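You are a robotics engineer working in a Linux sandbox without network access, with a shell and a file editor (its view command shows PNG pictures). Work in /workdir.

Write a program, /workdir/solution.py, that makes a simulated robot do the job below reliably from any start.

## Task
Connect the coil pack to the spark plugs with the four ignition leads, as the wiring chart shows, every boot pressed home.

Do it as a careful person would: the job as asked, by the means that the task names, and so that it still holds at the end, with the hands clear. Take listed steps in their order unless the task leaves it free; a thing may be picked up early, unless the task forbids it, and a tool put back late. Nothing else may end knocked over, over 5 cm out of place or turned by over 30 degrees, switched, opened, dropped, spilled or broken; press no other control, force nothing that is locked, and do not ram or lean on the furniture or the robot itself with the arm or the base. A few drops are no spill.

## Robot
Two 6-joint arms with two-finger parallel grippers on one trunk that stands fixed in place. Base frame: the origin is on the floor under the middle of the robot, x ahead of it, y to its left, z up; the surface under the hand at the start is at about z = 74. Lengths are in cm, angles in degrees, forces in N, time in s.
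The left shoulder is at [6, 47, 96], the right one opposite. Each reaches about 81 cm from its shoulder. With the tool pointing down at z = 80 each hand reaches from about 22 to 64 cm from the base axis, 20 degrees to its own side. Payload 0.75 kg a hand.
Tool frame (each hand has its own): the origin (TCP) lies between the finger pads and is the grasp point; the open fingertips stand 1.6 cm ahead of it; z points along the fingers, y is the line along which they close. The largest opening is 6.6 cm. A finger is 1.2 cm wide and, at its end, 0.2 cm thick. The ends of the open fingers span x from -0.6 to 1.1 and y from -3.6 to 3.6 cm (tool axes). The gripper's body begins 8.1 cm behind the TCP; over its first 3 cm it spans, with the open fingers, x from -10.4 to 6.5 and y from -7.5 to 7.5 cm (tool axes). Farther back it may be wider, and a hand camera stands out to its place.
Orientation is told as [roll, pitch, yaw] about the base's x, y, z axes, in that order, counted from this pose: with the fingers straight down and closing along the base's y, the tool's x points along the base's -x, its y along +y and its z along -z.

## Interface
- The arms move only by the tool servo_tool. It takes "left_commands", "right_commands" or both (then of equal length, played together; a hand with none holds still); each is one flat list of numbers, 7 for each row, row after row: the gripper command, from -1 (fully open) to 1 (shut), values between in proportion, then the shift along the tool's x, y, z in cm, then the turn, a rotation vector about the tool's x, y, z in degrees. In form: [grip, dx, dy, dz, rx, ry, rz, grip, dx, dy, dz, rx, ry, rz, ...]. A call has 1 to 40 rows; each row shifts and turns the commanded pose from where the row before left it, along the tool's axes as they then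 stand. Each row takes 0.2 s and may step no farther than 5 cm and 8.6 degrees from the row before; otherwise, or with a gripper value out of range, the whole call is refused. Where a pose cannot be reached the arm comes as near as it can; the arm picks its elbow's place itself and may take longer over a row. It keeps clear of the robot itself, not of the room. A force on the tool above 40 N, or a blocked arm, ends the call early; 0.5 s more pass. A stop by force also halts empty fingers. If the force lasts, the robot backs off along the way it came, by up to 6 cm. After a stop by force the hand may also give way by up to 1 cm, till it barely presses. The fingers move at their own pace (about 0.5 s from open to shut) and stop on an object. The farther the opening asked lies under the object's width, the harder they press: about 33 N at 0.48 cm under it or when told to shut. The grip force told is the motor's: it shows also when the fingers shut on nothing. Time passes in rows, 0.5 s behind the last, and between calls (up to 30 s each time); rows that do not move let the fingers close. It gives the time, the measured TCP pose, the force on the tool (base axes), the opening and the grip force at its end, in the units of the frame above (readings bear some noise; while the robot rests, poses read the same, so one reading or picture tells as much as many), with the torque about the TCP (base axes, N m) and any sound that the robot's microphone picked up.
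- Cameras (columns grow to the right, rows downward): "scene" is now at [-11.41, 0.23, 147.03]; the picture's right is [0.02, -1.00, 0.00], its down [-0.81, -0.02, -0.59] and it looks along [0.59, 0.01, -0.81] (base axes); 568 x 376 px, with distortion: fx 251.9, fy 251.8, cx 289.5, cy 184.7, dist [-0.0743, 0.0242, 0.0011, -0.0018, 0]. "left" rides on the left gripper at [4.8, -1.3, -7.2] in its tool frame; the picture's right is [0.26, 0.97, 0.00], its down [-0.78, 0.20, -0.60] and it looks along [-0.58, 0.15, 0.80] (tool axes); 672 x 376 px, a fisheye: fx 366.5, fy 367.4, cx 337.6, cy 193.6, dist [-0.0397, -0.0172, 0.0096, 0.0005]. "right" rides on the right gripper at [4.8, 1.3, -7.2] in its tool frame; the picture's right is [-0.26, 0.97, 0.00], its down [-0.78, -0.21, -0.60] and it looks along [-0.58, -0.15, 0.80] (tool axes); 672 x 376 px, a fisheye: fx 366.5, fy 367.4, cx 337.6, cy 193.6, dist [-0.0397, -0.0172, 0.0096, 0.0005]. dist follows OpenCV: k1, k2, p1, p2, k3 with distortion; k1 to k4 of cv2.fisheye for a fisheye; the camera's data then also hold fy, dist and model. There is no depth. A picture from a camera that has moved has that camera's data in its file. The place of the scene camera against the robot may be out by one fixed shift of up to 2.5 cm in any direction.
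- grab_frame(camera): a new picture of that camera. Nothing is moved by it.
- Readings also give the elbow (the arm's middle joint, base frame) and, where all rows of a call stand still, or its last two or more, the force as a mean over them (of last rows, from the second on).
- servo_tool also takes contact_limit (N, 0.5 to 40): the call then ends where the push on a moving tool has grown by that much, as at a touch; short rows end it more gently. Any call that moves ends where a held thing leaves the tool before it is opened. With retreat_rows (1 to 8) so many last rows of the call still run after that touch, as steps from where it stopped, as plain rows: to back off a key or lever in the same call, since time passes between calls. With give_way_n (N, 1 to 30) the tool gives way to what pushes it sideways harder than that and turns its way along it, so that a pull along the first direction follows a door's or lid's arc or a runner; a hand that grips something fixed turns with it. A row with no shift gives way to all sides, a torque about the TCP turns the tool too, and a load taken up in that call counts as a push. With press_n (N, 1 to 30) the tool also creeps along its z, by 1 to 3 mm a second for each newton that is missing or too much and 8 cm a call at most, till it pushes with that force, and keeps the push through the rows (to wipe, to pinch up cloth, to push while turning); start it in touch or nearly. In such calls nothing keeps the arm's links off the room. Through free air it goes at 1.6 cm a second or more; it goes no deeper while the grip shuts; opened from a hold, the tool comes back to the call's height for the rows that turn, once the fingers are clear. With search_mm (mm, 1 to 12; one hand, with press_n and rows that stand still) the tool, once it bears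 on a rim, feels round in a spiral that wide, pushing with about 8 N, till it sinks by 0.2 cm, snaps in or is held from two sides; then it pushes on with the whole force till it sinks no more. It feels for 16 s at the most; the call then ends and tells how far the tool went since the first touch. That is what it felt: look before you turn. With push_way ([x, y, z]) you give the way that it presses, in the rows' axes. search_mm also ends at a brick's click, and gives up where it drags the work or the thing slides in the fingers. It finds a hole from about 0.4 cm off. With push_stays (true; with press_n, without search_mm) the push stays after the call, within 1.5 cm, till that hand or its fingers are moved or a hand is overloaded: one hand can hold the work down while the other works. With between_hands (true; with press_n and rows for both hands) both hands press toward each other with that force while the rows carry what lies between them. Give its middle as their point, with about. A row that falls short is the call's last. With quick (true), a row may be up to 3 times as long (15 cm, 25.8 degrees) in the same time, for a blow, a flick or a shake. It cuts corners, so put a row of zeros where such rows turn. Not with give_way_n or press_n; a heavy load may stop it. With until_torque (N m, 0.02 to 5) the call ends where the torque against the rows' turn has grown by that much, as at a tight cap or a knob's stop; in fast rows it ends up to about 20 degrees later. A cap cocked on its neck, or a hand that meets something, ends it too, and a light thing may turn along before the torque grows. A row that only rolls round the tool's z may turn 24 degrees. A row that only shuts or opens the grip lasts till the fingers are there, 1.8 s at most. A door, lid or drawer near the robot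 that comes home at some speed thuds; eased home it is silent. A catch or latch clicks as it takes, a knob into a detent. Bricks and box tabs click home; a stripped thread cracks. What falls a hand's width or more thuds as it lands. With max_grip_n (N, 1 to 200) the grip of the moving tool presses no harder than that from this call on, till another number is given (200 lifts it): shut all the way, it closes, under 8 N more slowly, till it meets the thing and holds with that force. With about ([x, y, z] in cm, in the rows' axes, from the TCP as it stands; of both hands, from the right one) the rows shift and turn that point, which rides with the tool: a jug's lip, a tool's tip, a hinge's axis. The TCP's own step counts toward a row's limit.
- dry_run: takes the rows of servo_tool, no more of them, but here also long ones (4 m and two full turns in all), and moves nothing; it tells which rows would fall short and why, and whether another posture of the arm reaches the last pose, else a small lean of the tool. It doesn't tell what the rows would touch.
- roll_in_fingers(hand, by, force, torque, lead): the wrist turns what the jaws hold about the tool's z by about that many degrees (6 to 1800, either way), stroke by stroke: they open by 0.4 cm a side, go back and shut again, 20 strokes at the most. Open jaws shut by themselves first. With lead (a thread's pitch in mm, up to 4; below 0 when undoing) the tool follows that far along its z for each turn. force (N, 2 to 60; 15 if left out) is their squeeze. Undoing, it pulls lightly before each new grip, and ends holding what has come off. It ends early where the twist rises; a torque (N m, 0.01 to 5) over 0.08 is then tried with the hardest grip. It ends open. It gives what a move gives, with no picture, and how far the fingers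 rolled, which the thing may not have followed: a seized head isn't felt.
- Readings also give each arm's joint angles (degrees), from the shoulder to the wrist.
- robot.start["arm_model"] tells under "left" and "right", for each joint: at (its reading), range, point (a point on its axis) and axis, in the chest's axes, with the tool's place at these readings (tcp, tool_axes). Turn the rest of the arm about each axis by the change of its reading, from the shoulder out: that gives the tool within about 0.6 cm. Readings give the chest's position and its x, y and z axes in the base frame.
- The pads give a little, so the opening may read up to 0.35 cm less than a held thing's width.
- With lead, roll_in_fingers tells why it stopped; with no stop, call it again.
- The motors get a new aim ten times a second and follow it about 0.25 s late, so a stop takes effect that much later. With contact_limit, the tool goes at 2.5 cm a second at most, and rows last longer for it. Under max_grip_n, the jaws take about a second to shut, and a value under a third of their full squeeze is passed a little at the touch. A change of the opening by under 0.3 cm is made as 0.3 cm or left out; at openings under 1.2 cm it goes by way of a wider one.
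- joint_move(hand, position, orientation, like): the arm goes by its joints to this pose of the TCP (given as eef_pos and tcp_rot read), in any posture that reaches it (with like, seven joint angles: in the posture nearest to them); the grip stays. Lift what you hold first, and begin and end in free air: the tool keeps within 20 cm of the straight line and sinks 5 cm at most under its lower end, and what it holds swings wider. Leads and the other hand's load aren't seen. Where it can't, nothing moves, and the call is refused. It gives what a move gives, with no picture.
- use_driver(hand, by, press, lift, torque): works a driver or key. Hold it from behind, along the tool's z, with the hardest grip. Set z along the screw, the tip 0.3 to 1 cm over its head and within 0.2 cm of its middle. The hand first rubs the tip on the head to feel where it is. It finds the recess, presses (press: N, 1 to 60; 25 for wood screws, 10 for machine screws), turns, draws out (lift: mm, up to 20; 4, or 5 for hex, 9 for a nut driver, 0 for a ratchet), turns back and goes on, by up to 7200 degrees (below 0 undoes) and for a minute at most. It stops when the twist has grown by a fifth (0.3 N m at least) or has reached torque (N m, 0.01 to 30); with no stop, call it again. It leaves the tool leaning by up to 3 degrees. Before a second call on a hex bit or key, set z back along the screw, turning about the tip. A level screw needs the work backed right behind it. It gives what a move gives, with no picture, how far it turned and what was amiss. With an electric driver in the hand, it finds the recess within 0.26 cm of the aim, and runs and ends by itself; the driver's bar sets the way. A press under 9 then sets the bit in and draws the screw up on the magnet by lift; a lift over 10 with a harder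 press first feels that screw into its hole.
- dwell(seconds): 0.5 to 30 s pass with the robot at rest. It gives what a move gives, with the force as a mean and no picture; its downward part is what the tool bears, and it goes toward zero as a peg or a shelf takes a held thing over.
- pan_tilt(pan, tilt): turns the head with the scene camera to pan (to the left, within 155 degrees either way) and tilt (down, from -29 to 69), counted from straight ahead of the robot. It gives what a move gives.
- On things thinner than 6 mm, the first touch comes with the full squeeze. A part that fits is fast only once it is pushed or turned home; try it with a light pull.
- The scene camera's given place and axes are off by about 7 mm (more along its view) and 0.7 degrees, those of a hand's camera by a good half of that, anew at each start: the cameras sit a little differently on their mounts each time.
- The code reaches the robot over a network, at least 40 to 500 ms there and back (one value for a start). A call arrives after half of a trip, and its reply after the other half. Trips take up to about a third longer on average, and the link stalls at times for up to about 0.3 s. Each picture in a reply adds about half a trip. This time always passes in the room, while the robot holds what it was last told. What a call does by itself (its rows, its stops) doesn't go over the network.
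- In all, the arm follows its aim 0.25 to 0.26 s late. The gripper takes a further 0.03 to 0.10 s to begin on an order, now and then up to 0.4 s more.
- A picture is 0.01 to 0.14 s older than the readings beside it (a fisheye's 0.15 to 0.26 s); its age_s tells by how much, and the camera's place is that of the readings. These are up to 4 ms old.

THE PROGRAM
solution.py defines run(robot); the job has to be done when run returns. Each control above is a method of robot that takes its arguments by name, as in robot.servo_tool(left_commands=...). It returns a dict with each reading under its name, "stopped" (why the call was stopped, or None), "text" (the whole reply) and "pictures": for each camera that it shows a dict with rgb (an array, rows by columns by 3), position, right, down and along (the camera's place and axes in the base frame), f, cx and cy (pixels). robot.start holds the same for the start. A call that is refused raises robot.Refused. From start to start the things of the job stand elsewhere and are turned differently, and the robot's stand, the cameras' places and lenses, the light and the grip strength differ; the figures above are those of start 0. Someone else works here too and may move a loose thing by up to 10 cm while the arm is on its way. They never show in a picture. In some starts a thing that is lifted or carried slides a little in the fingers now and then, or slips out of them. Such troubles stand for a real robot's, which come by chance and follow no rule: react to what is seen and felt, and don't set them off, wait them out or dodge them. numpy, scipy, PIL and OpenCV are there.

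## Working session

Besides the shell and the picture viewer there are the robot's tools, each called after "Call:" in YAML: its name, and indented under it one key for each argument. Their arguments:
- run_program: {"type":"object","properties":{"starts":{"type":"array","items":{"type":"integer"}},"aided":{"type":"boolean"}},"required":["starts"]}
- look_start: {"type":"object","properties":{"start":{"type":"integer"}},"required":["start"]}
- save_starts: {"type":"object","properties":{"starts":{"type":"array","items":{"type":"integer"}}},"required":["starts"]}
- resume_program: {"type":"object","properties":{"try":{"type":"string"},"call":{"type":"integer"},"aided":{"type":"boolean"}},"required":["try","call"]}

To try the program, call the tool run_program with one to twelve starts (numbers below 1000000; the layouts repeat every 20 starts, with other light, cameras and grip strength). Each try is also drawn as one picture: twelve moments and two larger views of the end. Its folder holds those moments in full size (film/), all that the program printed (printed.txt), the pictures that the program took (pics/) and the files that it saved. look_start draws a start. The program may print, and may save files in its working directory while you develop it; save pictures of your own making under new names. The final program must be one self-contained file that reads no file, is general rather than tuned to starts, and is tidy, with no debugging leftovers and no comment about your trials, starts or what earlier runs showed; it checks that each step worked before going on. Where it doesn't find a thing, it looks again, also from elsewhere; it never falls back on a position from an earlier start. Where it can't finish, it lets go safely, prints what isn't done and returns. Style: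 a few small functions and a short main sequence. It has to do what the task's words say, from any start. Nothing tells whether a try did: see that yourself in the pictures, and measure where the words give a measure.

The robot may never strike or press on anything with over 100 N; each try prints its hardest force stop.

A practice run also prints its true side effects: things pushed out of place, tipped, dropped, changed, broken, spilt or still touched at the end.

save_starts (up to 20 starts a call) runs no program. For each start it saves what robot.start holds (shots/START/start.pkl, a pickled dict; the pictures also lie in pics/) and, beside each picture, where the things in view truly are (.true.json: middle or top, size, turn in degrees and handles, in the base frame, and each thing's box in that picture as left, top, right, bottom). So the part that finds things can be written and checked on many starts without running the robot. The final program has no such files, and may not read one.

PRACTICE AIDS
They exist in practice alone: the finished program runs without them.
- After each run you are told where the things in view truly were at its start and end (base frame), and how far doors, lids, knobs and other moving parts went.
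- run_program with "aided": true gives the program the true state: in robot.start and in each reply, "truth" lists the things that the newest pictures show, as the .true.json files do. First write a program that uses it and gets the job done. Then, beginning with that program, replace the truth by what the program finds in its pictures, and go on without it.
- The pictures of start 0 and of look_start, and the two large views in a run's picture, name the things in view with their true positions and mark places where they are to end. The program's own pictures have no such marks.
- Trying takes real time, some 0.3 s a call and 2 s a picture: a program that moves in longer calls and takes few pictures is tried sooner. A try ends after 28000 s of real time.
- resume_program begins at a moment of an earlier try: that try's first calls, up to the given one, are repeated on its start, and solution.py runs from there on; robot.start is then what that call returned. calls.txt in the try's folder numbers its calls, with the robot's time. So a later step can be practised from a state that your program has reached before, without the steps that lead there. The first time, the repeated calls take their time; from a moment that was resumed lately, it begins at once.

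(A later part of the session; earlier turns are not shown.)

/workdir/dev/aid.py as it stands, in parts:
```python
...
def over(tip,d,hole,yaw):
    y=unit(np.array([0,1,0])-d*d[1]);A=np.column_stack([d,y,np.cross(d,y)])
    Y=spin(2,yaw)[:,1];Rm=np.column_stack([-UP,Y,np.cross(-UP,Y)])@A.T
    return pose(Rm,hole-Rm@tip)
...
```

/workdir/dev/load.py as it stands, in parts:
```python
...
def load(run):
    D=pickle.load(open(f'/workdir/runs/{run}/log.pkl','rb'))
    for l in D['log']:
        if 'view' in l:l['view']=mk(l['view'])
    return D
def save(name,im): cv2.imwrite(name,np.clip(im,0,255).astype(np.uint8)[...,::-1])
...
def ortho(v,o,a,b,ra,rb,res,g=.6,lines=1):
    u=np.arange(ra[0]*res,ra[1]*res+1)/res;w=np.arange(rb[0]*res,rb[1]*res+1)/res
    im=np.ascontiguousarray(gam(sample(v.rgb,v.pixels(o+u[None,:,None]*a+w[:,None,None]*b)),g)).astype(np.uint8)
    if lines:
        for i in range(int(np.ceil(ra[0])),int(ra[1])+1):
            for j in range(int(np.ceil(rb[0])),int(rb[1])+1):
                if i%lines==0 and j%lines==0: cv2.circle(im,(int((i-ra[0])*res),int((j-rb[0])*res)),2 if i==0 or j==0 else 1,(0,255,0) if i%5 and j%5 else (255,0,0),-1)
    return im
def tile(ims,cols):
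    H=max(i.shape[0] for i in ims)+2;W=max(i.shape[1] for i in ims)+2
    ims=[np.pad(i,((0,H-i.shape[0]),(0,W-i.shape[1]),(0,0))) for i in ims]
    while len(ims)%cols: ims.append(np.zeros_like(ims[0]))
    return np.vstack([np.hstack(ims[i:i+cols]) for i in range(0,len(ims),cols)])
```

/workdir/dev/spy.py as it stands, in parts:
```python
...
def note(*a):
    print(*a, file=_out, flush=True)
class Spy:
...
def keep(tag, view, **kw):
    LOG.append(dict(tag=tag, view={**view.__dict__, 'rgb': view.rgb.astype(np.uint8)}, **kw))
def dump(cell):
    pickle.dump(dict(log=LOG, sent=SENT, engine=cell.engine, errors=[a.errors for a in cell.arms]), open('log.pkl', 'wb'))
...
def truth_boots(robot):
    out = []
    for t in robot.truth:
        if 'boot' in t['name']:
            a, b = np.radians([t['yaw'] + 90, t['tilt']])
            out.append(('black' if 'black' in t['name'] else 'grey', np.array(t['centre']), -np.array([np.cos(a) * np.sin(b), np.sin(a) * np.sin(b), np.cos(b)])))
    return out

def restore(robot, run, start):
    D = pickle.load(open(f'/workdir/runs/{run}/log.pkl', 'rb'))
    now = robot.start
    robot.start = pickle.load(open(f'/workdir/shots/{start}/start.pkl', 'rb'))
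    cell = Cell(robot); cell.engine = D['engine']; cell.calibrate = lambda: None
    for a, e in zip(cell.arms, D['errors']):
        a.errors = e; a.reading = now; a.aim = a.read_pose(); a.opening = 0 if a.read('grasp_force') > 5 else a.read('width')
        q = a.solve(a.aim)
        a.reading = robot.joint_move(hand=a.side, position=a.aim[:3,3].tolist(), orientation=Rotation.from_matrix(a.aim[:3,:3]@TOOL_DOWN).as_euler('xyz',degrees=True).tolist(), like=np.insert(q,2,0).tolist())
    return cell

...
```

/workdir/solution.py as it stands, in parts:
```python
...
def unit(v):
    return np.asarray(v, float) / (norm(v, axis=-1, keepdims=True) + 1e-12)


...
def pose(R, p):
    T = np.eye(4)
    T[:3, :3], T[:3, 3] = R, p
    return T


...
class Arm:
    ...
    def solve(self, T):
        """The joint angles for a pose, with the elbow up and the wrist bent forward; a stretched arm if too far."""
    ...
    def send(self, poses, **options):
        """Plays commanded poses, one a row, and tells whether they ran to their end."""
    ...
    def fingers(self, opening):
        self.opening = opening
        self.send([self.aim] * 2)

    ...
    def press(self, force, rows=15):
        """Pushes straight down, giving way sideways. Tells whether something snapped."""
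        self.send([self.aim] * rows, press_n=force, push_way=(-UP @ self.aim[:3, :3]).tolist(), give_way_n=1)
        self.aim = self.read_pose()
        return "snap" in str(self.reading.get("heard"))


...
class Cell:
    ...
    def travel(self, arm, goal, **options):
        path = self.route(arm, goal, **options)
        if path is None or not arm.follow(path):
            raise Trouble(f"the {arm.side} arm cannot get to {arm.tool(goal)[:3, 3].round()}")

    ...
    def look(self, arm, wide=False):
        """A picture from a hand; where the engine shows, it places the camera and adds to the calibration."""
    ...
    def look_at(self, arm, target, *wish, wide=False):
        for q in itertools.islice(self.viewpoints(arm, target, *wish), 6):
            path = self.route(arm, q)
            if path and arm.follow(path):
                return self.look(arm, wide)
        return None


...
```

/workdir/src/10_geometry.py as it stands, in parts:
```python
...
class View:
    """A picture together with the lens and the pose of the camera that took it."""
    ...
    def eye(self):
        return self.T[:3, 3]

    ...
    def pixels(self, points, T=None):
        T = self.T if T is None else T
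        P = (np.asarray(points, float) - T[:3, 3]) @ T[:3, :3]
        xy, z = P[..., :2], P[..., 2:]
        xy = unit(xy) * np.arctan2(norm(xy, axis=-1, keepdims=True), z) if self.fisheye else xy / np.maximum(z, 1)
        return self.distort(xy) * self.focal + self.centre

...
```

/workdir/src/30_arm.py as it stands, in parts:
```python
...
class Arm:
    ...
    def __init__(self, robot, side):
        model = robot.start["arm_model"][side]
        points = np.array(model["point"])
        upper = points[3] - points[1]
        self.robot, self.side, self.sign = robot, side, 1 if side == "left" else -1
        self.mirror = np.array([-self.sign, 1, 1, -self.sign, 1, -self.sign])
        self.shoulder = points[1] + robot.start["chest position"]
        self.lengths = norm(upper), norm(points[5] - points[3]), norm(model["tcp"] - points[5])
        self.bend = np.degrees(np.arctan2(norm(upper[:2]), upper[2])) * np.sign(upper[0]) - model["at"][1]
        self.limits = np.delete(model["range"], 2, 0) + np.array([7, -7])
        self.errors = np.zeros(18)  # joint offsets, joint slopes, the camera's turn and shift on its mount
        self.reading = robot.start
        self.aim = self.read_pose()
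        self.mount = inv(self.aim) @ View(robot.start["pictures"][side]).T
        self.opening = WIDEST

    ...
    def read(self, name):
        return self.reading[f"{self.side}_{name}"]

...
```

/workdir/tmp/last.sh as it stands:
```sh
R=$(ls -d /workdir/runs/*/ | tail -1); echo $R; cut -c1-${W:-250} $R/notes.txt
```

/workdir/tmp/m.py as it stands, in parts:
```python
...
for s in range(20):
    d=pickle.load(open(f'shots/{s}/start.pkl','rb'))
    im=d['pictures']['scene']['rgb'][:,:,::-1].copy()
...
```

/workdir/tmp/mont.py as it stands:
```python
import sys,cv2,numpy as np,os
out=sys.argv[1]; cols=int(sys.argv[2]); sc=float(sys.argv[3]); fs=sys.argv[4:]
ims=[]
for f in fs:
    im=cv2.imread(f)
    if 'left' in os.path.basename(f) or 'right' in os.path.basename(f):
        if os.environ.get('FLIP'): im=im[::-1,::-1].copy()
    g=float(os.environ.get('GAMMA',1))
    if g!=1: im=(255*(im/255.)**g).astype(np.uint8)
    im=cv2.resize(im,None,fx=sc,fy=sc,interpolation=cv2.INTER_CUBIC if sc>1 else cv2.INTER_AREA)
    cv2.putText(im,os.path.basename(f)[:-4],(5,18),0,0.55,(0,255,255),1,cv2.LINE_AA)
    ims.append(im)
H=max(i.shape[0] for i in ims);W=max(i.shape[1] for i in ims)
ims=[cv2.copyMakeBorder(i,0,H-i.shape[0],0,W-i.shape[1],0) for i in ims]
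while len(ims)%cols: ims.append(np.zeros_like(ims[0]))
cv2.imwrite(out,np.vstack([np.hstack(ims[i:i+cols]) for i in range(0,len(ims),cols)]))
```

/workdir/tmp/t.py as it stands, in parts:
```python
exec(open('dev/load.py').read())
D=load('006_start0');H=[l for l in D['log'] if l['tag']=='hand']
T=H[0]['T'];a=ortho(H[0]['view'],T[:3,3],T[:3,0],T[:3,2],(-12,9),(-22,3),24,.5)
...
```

View /workdir/tmp/a.png

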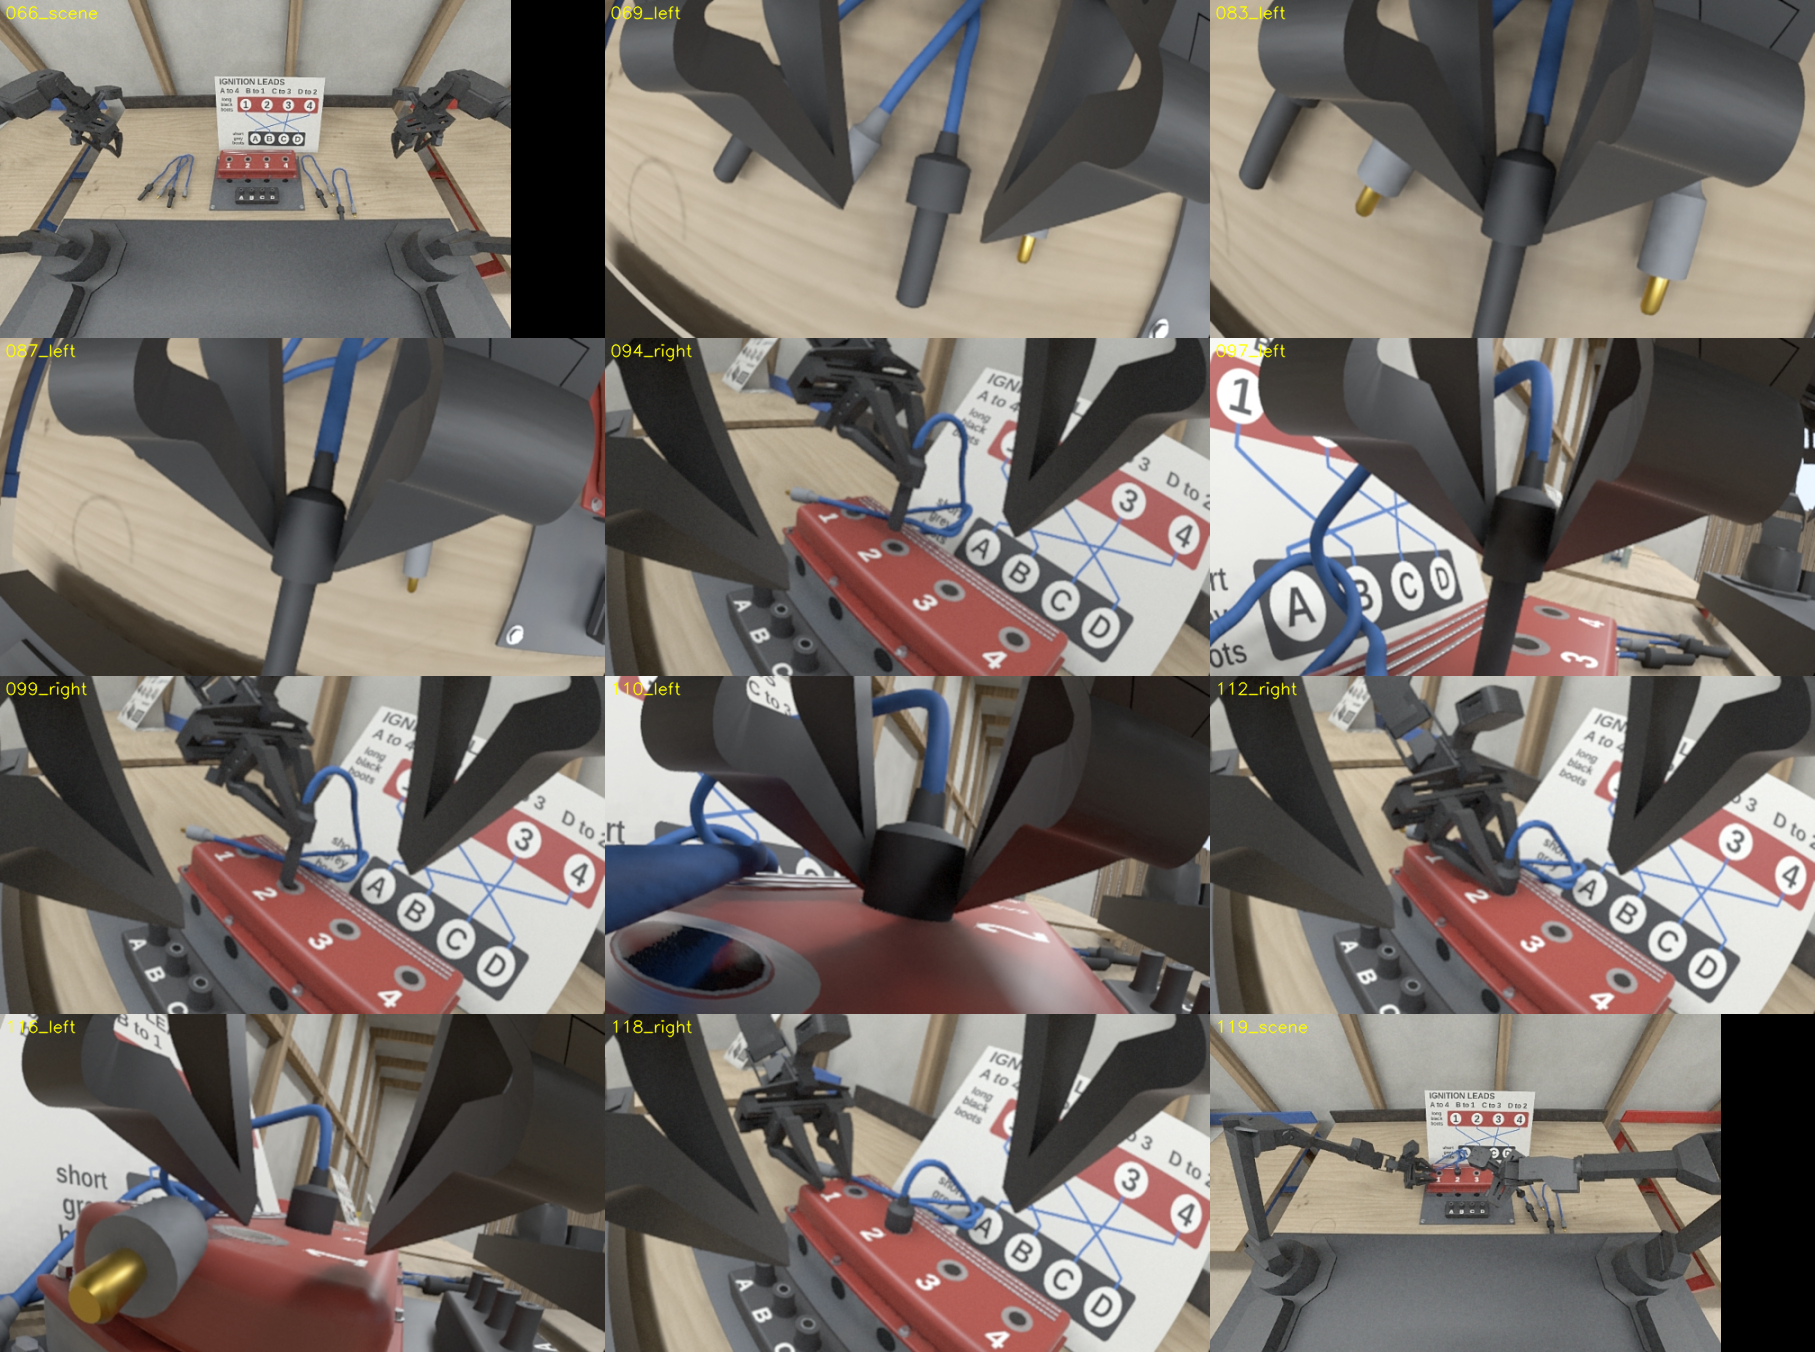

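View /workdir/runs/013_start0/film.png

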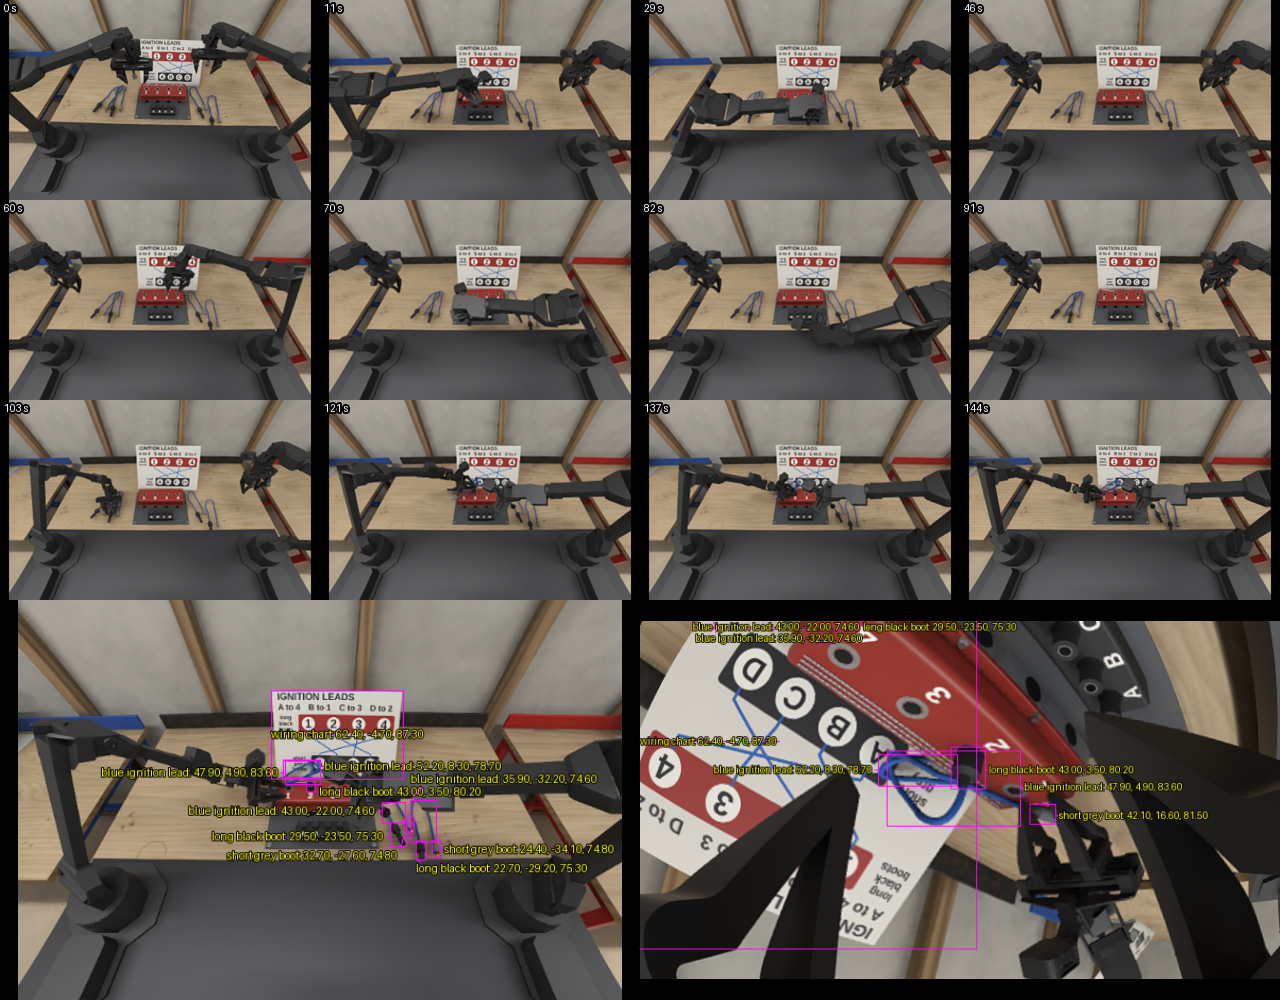

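```bash
cd /workdir; cat > tmp/k.py <<'EOF'
exec(open('/workdir/dev/load.py').read())
D=load('006_start0')
ims=[]
for l in D['log']:
    if 'view' not in l: continue
    v=l['view']
    p=v.pixels(np.array([45,31,74.5]))
    print(l['tag'],v.eye,p)
    if v.eye[1]>0 and (p>0).all() and (p<v.size).all():
        ims.append(ortho(v,np.array([0,0,74.5]),np.array([0,-1,0]),np.array([-1,0,0]),(-46,-22),(-54,-24),22,lines=0))
save('tmp/a.png',tile(ims[:6],3))
ims=[]
for s in range(20):
    st=pickle.load(open(f'shots/{s}/start.pkl','rb'));v=View(st['pictures']['scene'])
    im=ortho(v,np.array([0,0,74.5]),np.array([0,-1,0]),np.array([-1,0,0]),(-58,58),(-72,-16),4,g=.8,lines=0)
    cv2.putText(im,str(s),(5,20),0,.7,(255,0,0),2);ims.append(im)
save('tmp/b.png',tile(ims,4))
EOF
python3 tmp/k.py
```

```text
boot [ 22.77 -23.65  89.88] [683.66 361.94]
boot [ 27.77 -33.3   87.46] [244.95 372.17]
boot [ 23.69 -16.61  88.52] [901.48  47.84]
boot [ 28.47 -25.6   90.26] [182.32 507.56]
boot [ 35.87 -30.69  88.99] [  6.97 242.76]
boot [ 25.97 -27.63  89.45] [707.76 346.54]
boot [ 30.96 -37.36  86.97] [262.68 382.88]
boot [ 26.89 -20.76  88.08] [930.53   7.25]
boot [ 31.63 -29.65  89.76] [202.88 524.98]
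boot [ 39.06 -34.7   88.58] [ 16.94 261.13]
own [22.44 -7.06 98.44] [690.29 152.97]
hand [ 27.34  23.85 101.12] [ 580.73 -533.39]
hand [ 17.42  18.15 117.21] [ 504.61 -202.28]
own [ 26.03 -12.63  98.52] [291.53 358.41]
hand [ 27.53  23.75 100.8 ] [ 587.2  -529.41]
hand [ 17.57  18.14 117.22] [ 503.44 -202.57]Traceback (most recent call last):
  File "/workdir/tmp/k.py", line 11, in <module>
    save('tmp/a.png',tile(ims[:6],3))
                     ~~~~^^^^^^^^^^^
  File "<string>", line 22, in tile
ValueError: max() iterable argument is empty
```

View /workdir/tmp/a.png

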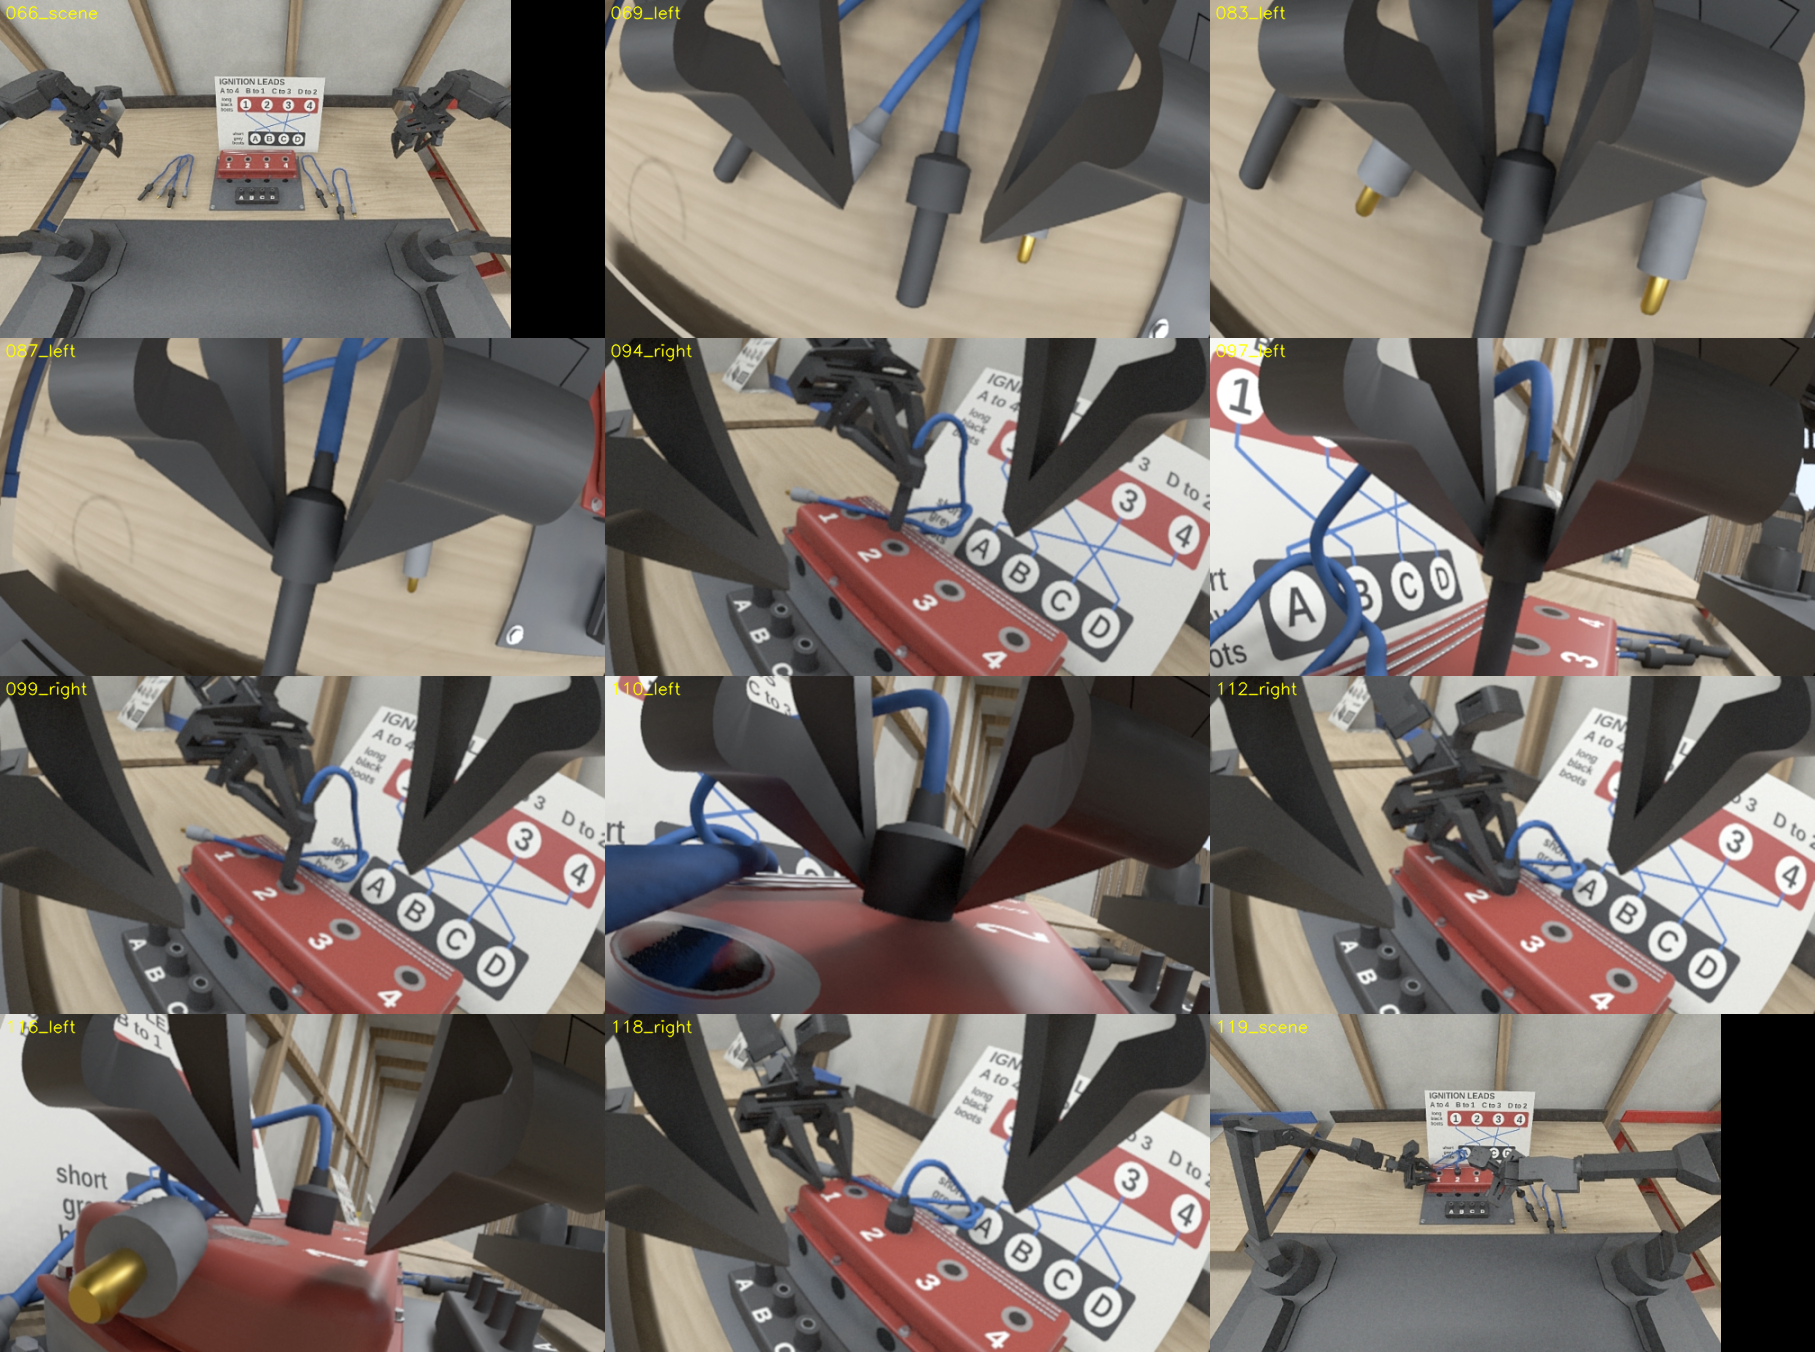

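View /workdir/tmp/b.png

```text
The path /workdir/tmp/b.png does not exist. Please provide a valid path.
```

```bash
cd /workdir; cat > tmp/k.py <<'EOF'
exec(open('/workdir/dev/load.py').read())
ims=[]
for s in range(20):
    st=pickle.load(open(f'shots/{s}/start.pkl','rb'));v=View(st['pictures']['scene'])
    im=ortho(v,np.array([0,0,74.5]),np.array([0,-1,0]),np.array([-1,0,0]),(-58,58),(-72,-16),4,g=.8,lines=0)
    cv2.putText(im,str(s),(5,20),0,.7,(255,0,0),2);ims.append(im)
save('tmp/b.png',tile(ims,4))
EOF
python3 tmp/k.py
```

```text
(no output)
```

View /workdir/tmp/b.png

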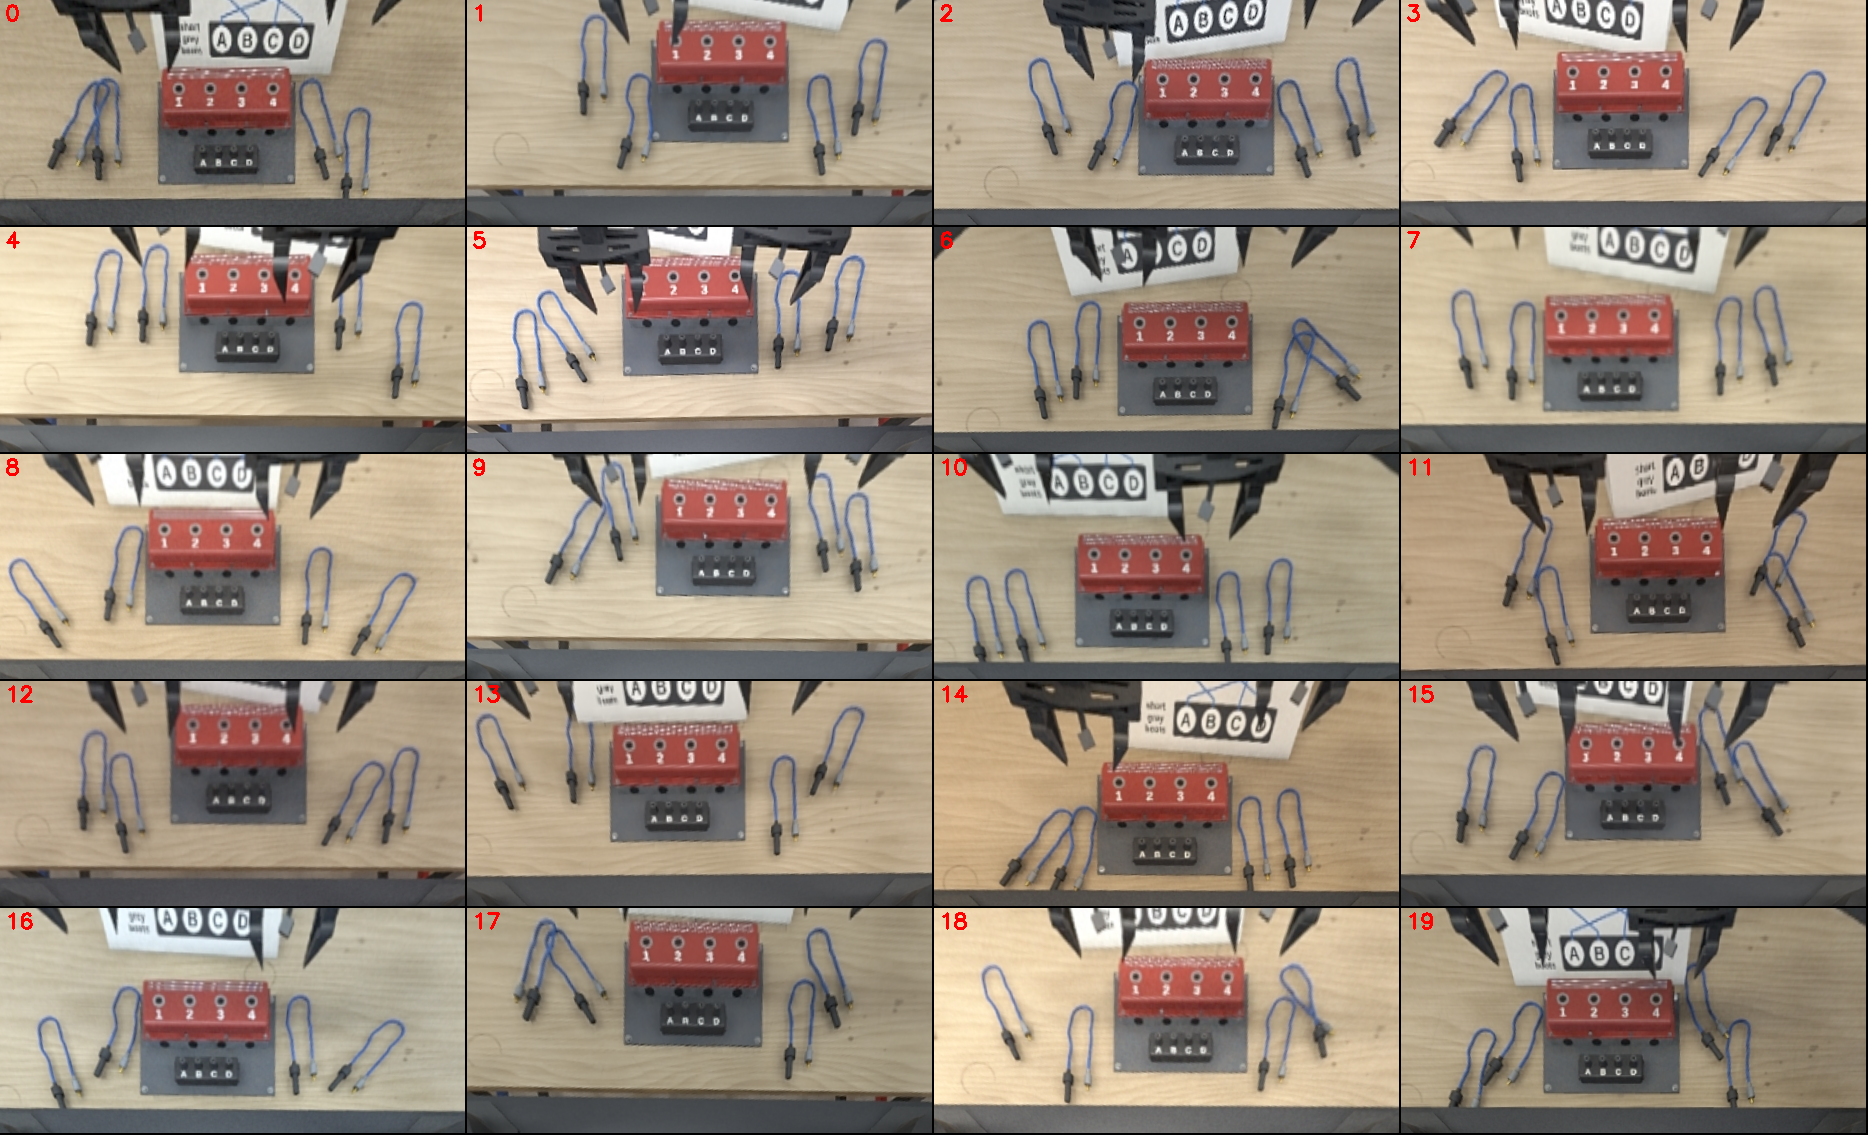

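```bash
cd /workdir; cat > dev/exp8.py <<'EOF'
def run(robot):
    robot=Spy(robot);cell=restore(robot,'007_start0',0);L,R=cell.arms;E=cell.engine
    def shot(tag):
        keep(tag,cell.look(R));robot.grab_frame(camera='scene');note(tag,robot.n,[(k,c,d) for k,c,d in truth_boots(robot) if c[1]>0])
    try:
        cell.look_at(R,np.array([40,32,90]),75,12,42);shot('start')
        tip,way=np.array([4.9,.1,4.2]),unit([.82,0,.57])
        for z in (84,92,100,108,114):
            cell.travel(L,L.solve(over(tip,way,np.array([36,32,z]),5)));shot('z%d'%z)
    except Exception: note(traceback.format_exc())
    dump(cell)
EOF
cat src/[1-4]*.py dev/spy.py dev/aid.py dev/exp8.py > solution.py
```

```text
(no output)
```

Call:
resume_program:
  try: "013_start0"
  call: 67
  aided: true

```text
start 0: the program ran to its end; ended at 134 s after 28 calls; force stops 0; side effects: ht plug is still touched; picture: runs/014_start0/film.png
truly, at the start (base frame, cm): blue ignition lead middle [43.3, 34.2, 74.8]; long black boot middle [32.2, 41.9, 75.3], turned -114.0 degrees; short grey boot middle [31.6, 36.1, 74.9], turned -112.0 degrees; blue ignition lead middle [42.9, 29.5, 74.8]; long black boot middle [29.6, 31.4, 75.3], turned -87.0 degrees; short grey boot middle [31.4, 26.8, 74.8], turned -88.0 degrees; blue ignition lead middle [43.0, -22.0, 74.6]; long black boot middle [29.5, -23.5, 75.3], turned -74.0 degrees; short grey boot middle [32.7, -27.6, 74.8], turned -74.0 degrees; blue ignition lead middle [35.9, -32.2, 74.6]; long black boot middle [22.7, -29.2, 75.3], turned -93.0 degrees; short grey boot middle [24.4, -34.1, 74.8], turned -93.0 degrees; wiring chart middle [62.4, -4.7, 87.3], turned -92.0 degrees
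truly, at the end (base frame, cm): blue ignition lead middle [44.1, 28.9, 103.2]; long black boot middle [44.1, 27.9, 90.0], turned -66.0 degrees; short grey boot middle [43.8, 30.9, 92.2], turned -64.0 degrees; blue ignition lead middle [40.3, 28.9, 113.6]; long black boot middle [35.2, 31.3, 116.2], turned -84.0 degrees; short grey boot middle [32.5, 24.7, 98.6], turned 9.0 degrees; blue ignition lead middle [43.0, -22.0, 74.6]; long black boot middle [29.5, -23.5, 75.3], turned -74.0 degrees; short grey boot middle [32.7, -27.6, 74.8], turned -74.0 degrees; blue ignition lead middle [35.9, -32.2, 74.6]; long black boot middle [22.7, -29.2, 75.3], turned -93.0 degrees; short grey boot middle [24.4, -34.1, 74.8], turned -93.0 degrees; wiring chart middle [62.4, -4.7, 87.3], turned -92.0 degrees
```

```bash
cd /workdir; W=400 sh tmp/last.sh; R=$(ls -d runs/*/ | tail -1); FLIP=1 GAMMA=0.7 python3 tmp/mont.py tmp/a.png 4 0.72 $(ls $R/pics/*.png | tail -12)
```

```text
/workdir/runs/014_start0/
start 8 [('black', array([34.5, 45.2, 75.3]), array([ 0.57, -0.82, -0.  ])), ('grey', array([33. , 40.3, 74.9]), array([ 0.95, -0.27, -0.17])), ('black', array([29.1, 31.5, 87. ]), array([-1.  , -0.05,  0.03])), ('grey', array([30.2, 25.7, 75. ]), array([-0.91, -0.35, -0.22]))]
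z84 12 [('black', array([37.9, 42.4, 75.5]), array([ 0.52, -0.83, -0.22])), ('grey', array([37.2, 38.5, 75.4]), array([ 0.61, -0.55, -0.57])), ('black', array([35.2, 31.7, 86.9]), array([-0.03, -0.  , -1.  ])), ('grey', array([33.3, 24.9, 75.6]), array([-0.04, -0.71, -0.71]))]
z92 16 [('black', array([37.6, 42.7, 76.2]), array([ 0.49, -0.73, -0.48])), ('grey', array([37. , 39. , 76.9]), array([ 0.51, -0.46, -0.73])), ('black', array([34.9, 31.8, 94.2]), array([-0.03, -0.  , -1.  ])), ('grey', array([36. , 23. , 79.1]), array([ 0.32, -0.54, -0.78]))]
z100 20 [('black', array([45.4, 25.1, 77.5]), array([-0.21, -0.2 , -0.96])), ('grey', array([44.1, 28.2, 79.1]), array([-0.17, -0.15, -0.97])), ('black', array([ 35.1,  31.7, 101.9]), array([-0.05, -0.01, -1.  ])), ('grey', array([32.7, 26.3, 85.5]), array([-0.06, -0.58, -0.81]))]
z108 24 [('black', array([45.2, 27.9, 83.9]), array([-0.17, -0.09, -0.98])), ('grey', array([44.5, 30.9, 86. ]), array([-0.25, -0.15, -0.96])), ('black', array([ 35.2,  31.4, 109.8]), array([-0.03, -0.  , -1.  ])), ('grey', array([33.2, 24.2, 92.3]), array([ 0.11, -0.58, -0.81]))]
z114 28 [('black', array([44., 28., 90.]), array([-0.14, -0.06, -0.99])), ('grey', array([43.7, 31. , 92.2]), array([-0.29, -0.14, -0.95])), ('black', array([ 35.2,  31.3, 116.2]), array([-0.03, -0.  , -1.  ])), ('grey', array([32.3, 24.6, 98.9]), array([ 0.1 , -0.61, -0.79]))]
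```

View /workdir/tmp/a.png

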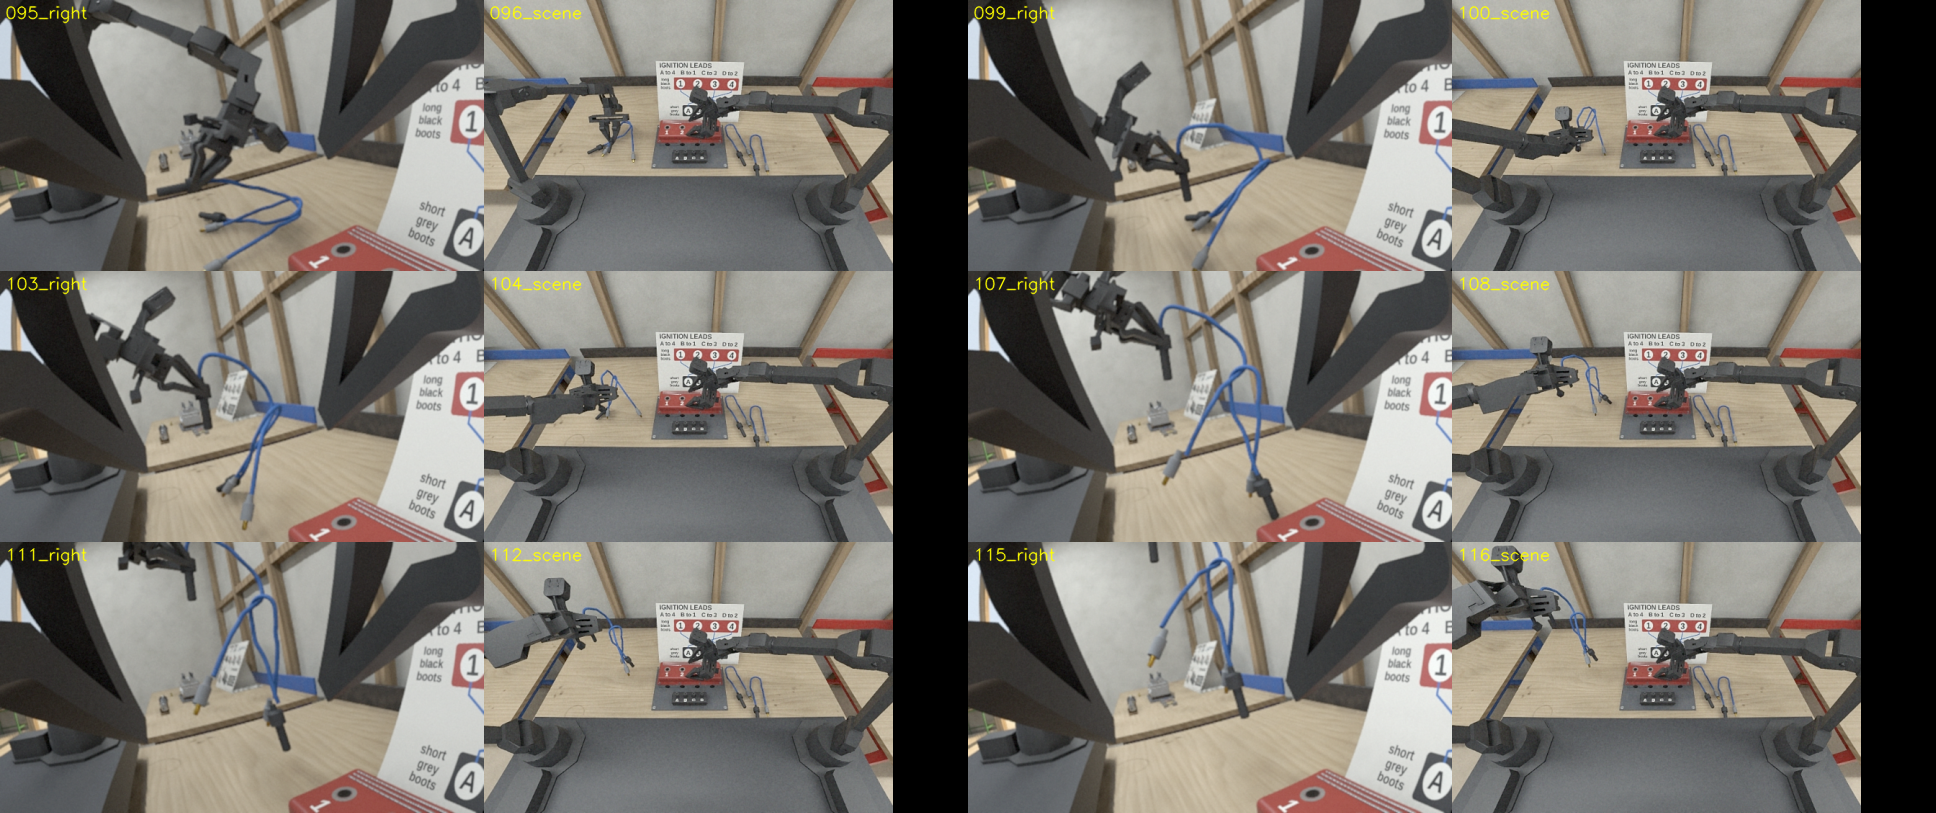

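```bash
cd /workdir; sed -i 's/^def restore(robot, run, start):/def restore(robot, run, start, sync=True):/; s/^        a.reading = robot.joint_move(/        if sync: a.reading = robot.joint_move(/' dev/spy.py
cat > dev/exp8.py <<'EOF'
def run(robot):
    robot=Spy(robot);cell=restore(robot,'007_start0',0,False);L,R=cell.arms;E=cell.engine
    def st(tag):
        note('==',tag,[l for l in L.reading['text'].split('\n') if not l.startswith(('right','chest','head','left_elbow','left joints'))])
    try:
        L.press(26,10);st('press')
        L.send([L.aim]*3);st('still')
        L.fingers(3.6);st('open')
        L.send([L.aim]*3);st('still')
        for k in range(4):
            L.send([L.aim@pose(np.eye(3),[0,0,-2])]);st('back');note(L.aim[:3,3])
    except Exception: note(traceback.format_exc())
    dump(cell)
EOF
cat src/[1-4]*.py dev/spy.py dev/aid.py dev/exp8.py > solution.py
```

```text
(no output)
```

Call:
resume_program:
  try: "013_start0"
  call: 85
  aided: true

```text
start 0: the program ran to its end; ended at 144 s after 8 calls; force stops 0; side effects: none; picture: runs/015_start0/film.png
truly, at the start (base frame, cm): blue ignition lead middle [43.3, 34.2, 74.8]; long black boot middle [32.2, 41.9, 75.3], turned -114.0 degrees; short grey boot middle [31.6, 36.1, 74.9], turned -112.0 degrees; blue ignition lead middle [42.9, 29.5, 74.8]; long black boot middle [29.6, 31.4, 75.3], turned -87.0 degrees; short grey boot middle [31.4, 26.8, 74.8], turned -88.0 degrees; blue ignition lead middle [43.0, -22.0, 74.6]; long black boot middle [29.5, -23.5, 75.3], turned -74.0 degrees; short grey boot middle [32.7, -27.6, 74.8], turned -74.0 degrees; blue ignition lead middle [35.9, -32.2, 74.6]; long black boot middle [22.7, -29.2, 75.3],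 turned -93.0 degrees; short grey boot middle [24.4, -34.1, 74.8], turned -93.0 degrees; wiring chart middle [62.4, -4.7, 87.3], turned -92.0 degrees
truly, at the end (base frame, cm): blue ignition lead middle [52.2, 8.3, 78.7]; long black boot middle [52.6, 20.9, 75.1], turned -6.0 degrees; short grey boot middle [49.7, 18.4, 75.0], turned 25.0 degrees; blue ignition lead middle [48.0, 4.9, 83.6]; long black boot middle [43.0, 3.5, 80.2], turned -168.0 degrees; short grey boot middle [42.3, 16.6, 81.5], turned -155.0 degrees; blue ignition lead middle [43.0, -22.0, 74.6]; long black boot middle [29.5, -23.5, 75.3], turned -74.0 degrees; short grey boot middle [32.7, -27.6, 74.8], turned -74.0 degrees; blue ignition lead middle [35.9, -32.2, 74.6]; long black boot middle [22.7, -29.2, 75.3], turned -93.0 degrees; short grey boot middle [24.4, -34.1, 74.8], turned -93.0 degrees; wiring chart middle [62.4, -4.7, 87.3], turned -92.0 degrees
```

```bash
cd /workdir; W=700 sh tmp/last.sh
```

```text
/workdir/runs/015_start0/
   call 1 servo_tool {'press_n': 26, 'give_way_n': 1} {'heard': 'snap'}
== press ['time: 137.4', 'left_eef_pos: [44.4, 4.72, 84.08]', 'left_tcp_rot: [3.5, -60.1, -81.4]', 'left_contact_force: [1.5, -3.3, 18.0]', 'left_mean force: [-2.89, 1.51, 21.16]', 'left_wrist_torque: [0.28, 0.29, 0.09]', 'left_width: 2.45', 'left_grasp_force: 32.6', 'left_joint angles: [36.2, 37.1, 0.0, 100.9, 104.9, 36.2, -133.8]', 'heard: snap']
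== still ['time: 138.6', 'left_eef_pos: [44.4, 4.72, 84.08]', 'left_tcp_rot: [3.5, -60.1, -81.4]', 'left_contact_force: [1.5, -3.7, 17.4]', 'left_mean force: [1.8, -3.61, 17.99]', 'left_wrist_torque: [0.22, 0.16, 0.16]', 'left_width: 2.45', 'left_grasp_force: 33.1', 'left_joint angles: [36.2, 37.1, 0.0, 100.9, 105.0, 36.2, -133.9]']
== open ['time: 139.8', 'left_eef_pos: [44.36, 4.72, 84.09]', 'left_tcp_rot: [3.6, -60.1, -81.6]', 'left_contact_force: [-1.4, 0.1, 0.0]', 'left_mean force: [-1.04, 0.57, 0.02]', 'left_wrist_torque: [0.01, -0.06, 0.02]', 'left_width: 3.54', 'left_grasp_force: 0.0', 'left_joint angles: [36.2, 37.1, 0.0, 101.0, 104.9, 36.2, -133.9]', "left hand out of reach, approached as far as the arm can: row 1 (row 1: the arm can't take that pose from this posture; short by 0.0 cm and 4.0 degrees)"]
== still ['time: 141.0', 'left_eef_pos: [44.37, 4.72, 84.09]', 'left_tcp_rot: [3.6, -60.1, -81.6]', 'left_contact_force: [-1.1, 0.8, 0.9]', 'left_mean force: [-1.31, 0.82, 0.12]', 'left_wrist_torque: [0.03, -0.04, 0.01]', 'left_width: 3.54', 'left_grasp_force: 0.1', 'left_joint angles: [36.2, 37.1, 0.0, 100.9, 104.9, 36.2, -133.9]']
== back ['time: 141.7', 'left_eef_pos: [43.76, 6.02, 84.03]', 'left_tcp_rot: [5.2, -63.3, -83.3]', 'left_contact_force: [9.5, -13.3, 6.8]', 'left_wrist_torque: [-0.02, 0.21, 0.33]', 'left_width: 3.57', 'left_grasp_force: 0.8', 'left_joint angles: [34.8, 36.7, 0.0, 105.1, 111.4, 40.7, -142.5]']
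[44.02  6.41 85.08]
== back ['time: 142.5', 'left_eef_pos: [42.82, 7.88, 83.99]', 'left_tcp_rot: [4.0, -62.5, -82.8]', 'left_contact_force: [6.3, -10.6, 3.2]', 'left_wrist_torque: [-0.17, 0.18, 0.26]', 'left_width: 3.54', 'left_grasp_force: 0.1', 'left_joint angles: [33.2, 34.5, 0.0, 109.1, 110.1, 42.0, -143.2]']
[43.64  8.11 86.07]
== back ['time: 143.3', 'left_eef_pos: [42.29, 10.11, 83.99]', 'left_tcp_rot: [3.1, -61.3, -82.0]', 'left_contact_force: [5.3, -8.4, -0.3]', 'left_wrist_torque: [-0.12, 0.1, 0.13]', 'left_width: 3.57', 'left_grasp_force: 0.3', 'left_joint angles: [31.0, 32.3, 0.0, 112.7, 108.0, 42.8, -143.3]']
[43.26  9.8  87.07]
== back ['time: 144.1', 'left_eef_pos: [42.44, 12.79, 84.12]', 'left_tcp_rot: [2.8, -60.1, -80.7]', 'left_contact_force: [7.5, -5.1, -6.0]', 'left_wrist_torque: [0.07, 0.0, 0.1]', 'left_width: 3.54', 'left_grasp_force: 0.1', 'left_joint angles: [27.8, 30.1, 0.0, 115.9, 105.8, 43.4, -143.3]']
[42.88 11.49 88.06]
```

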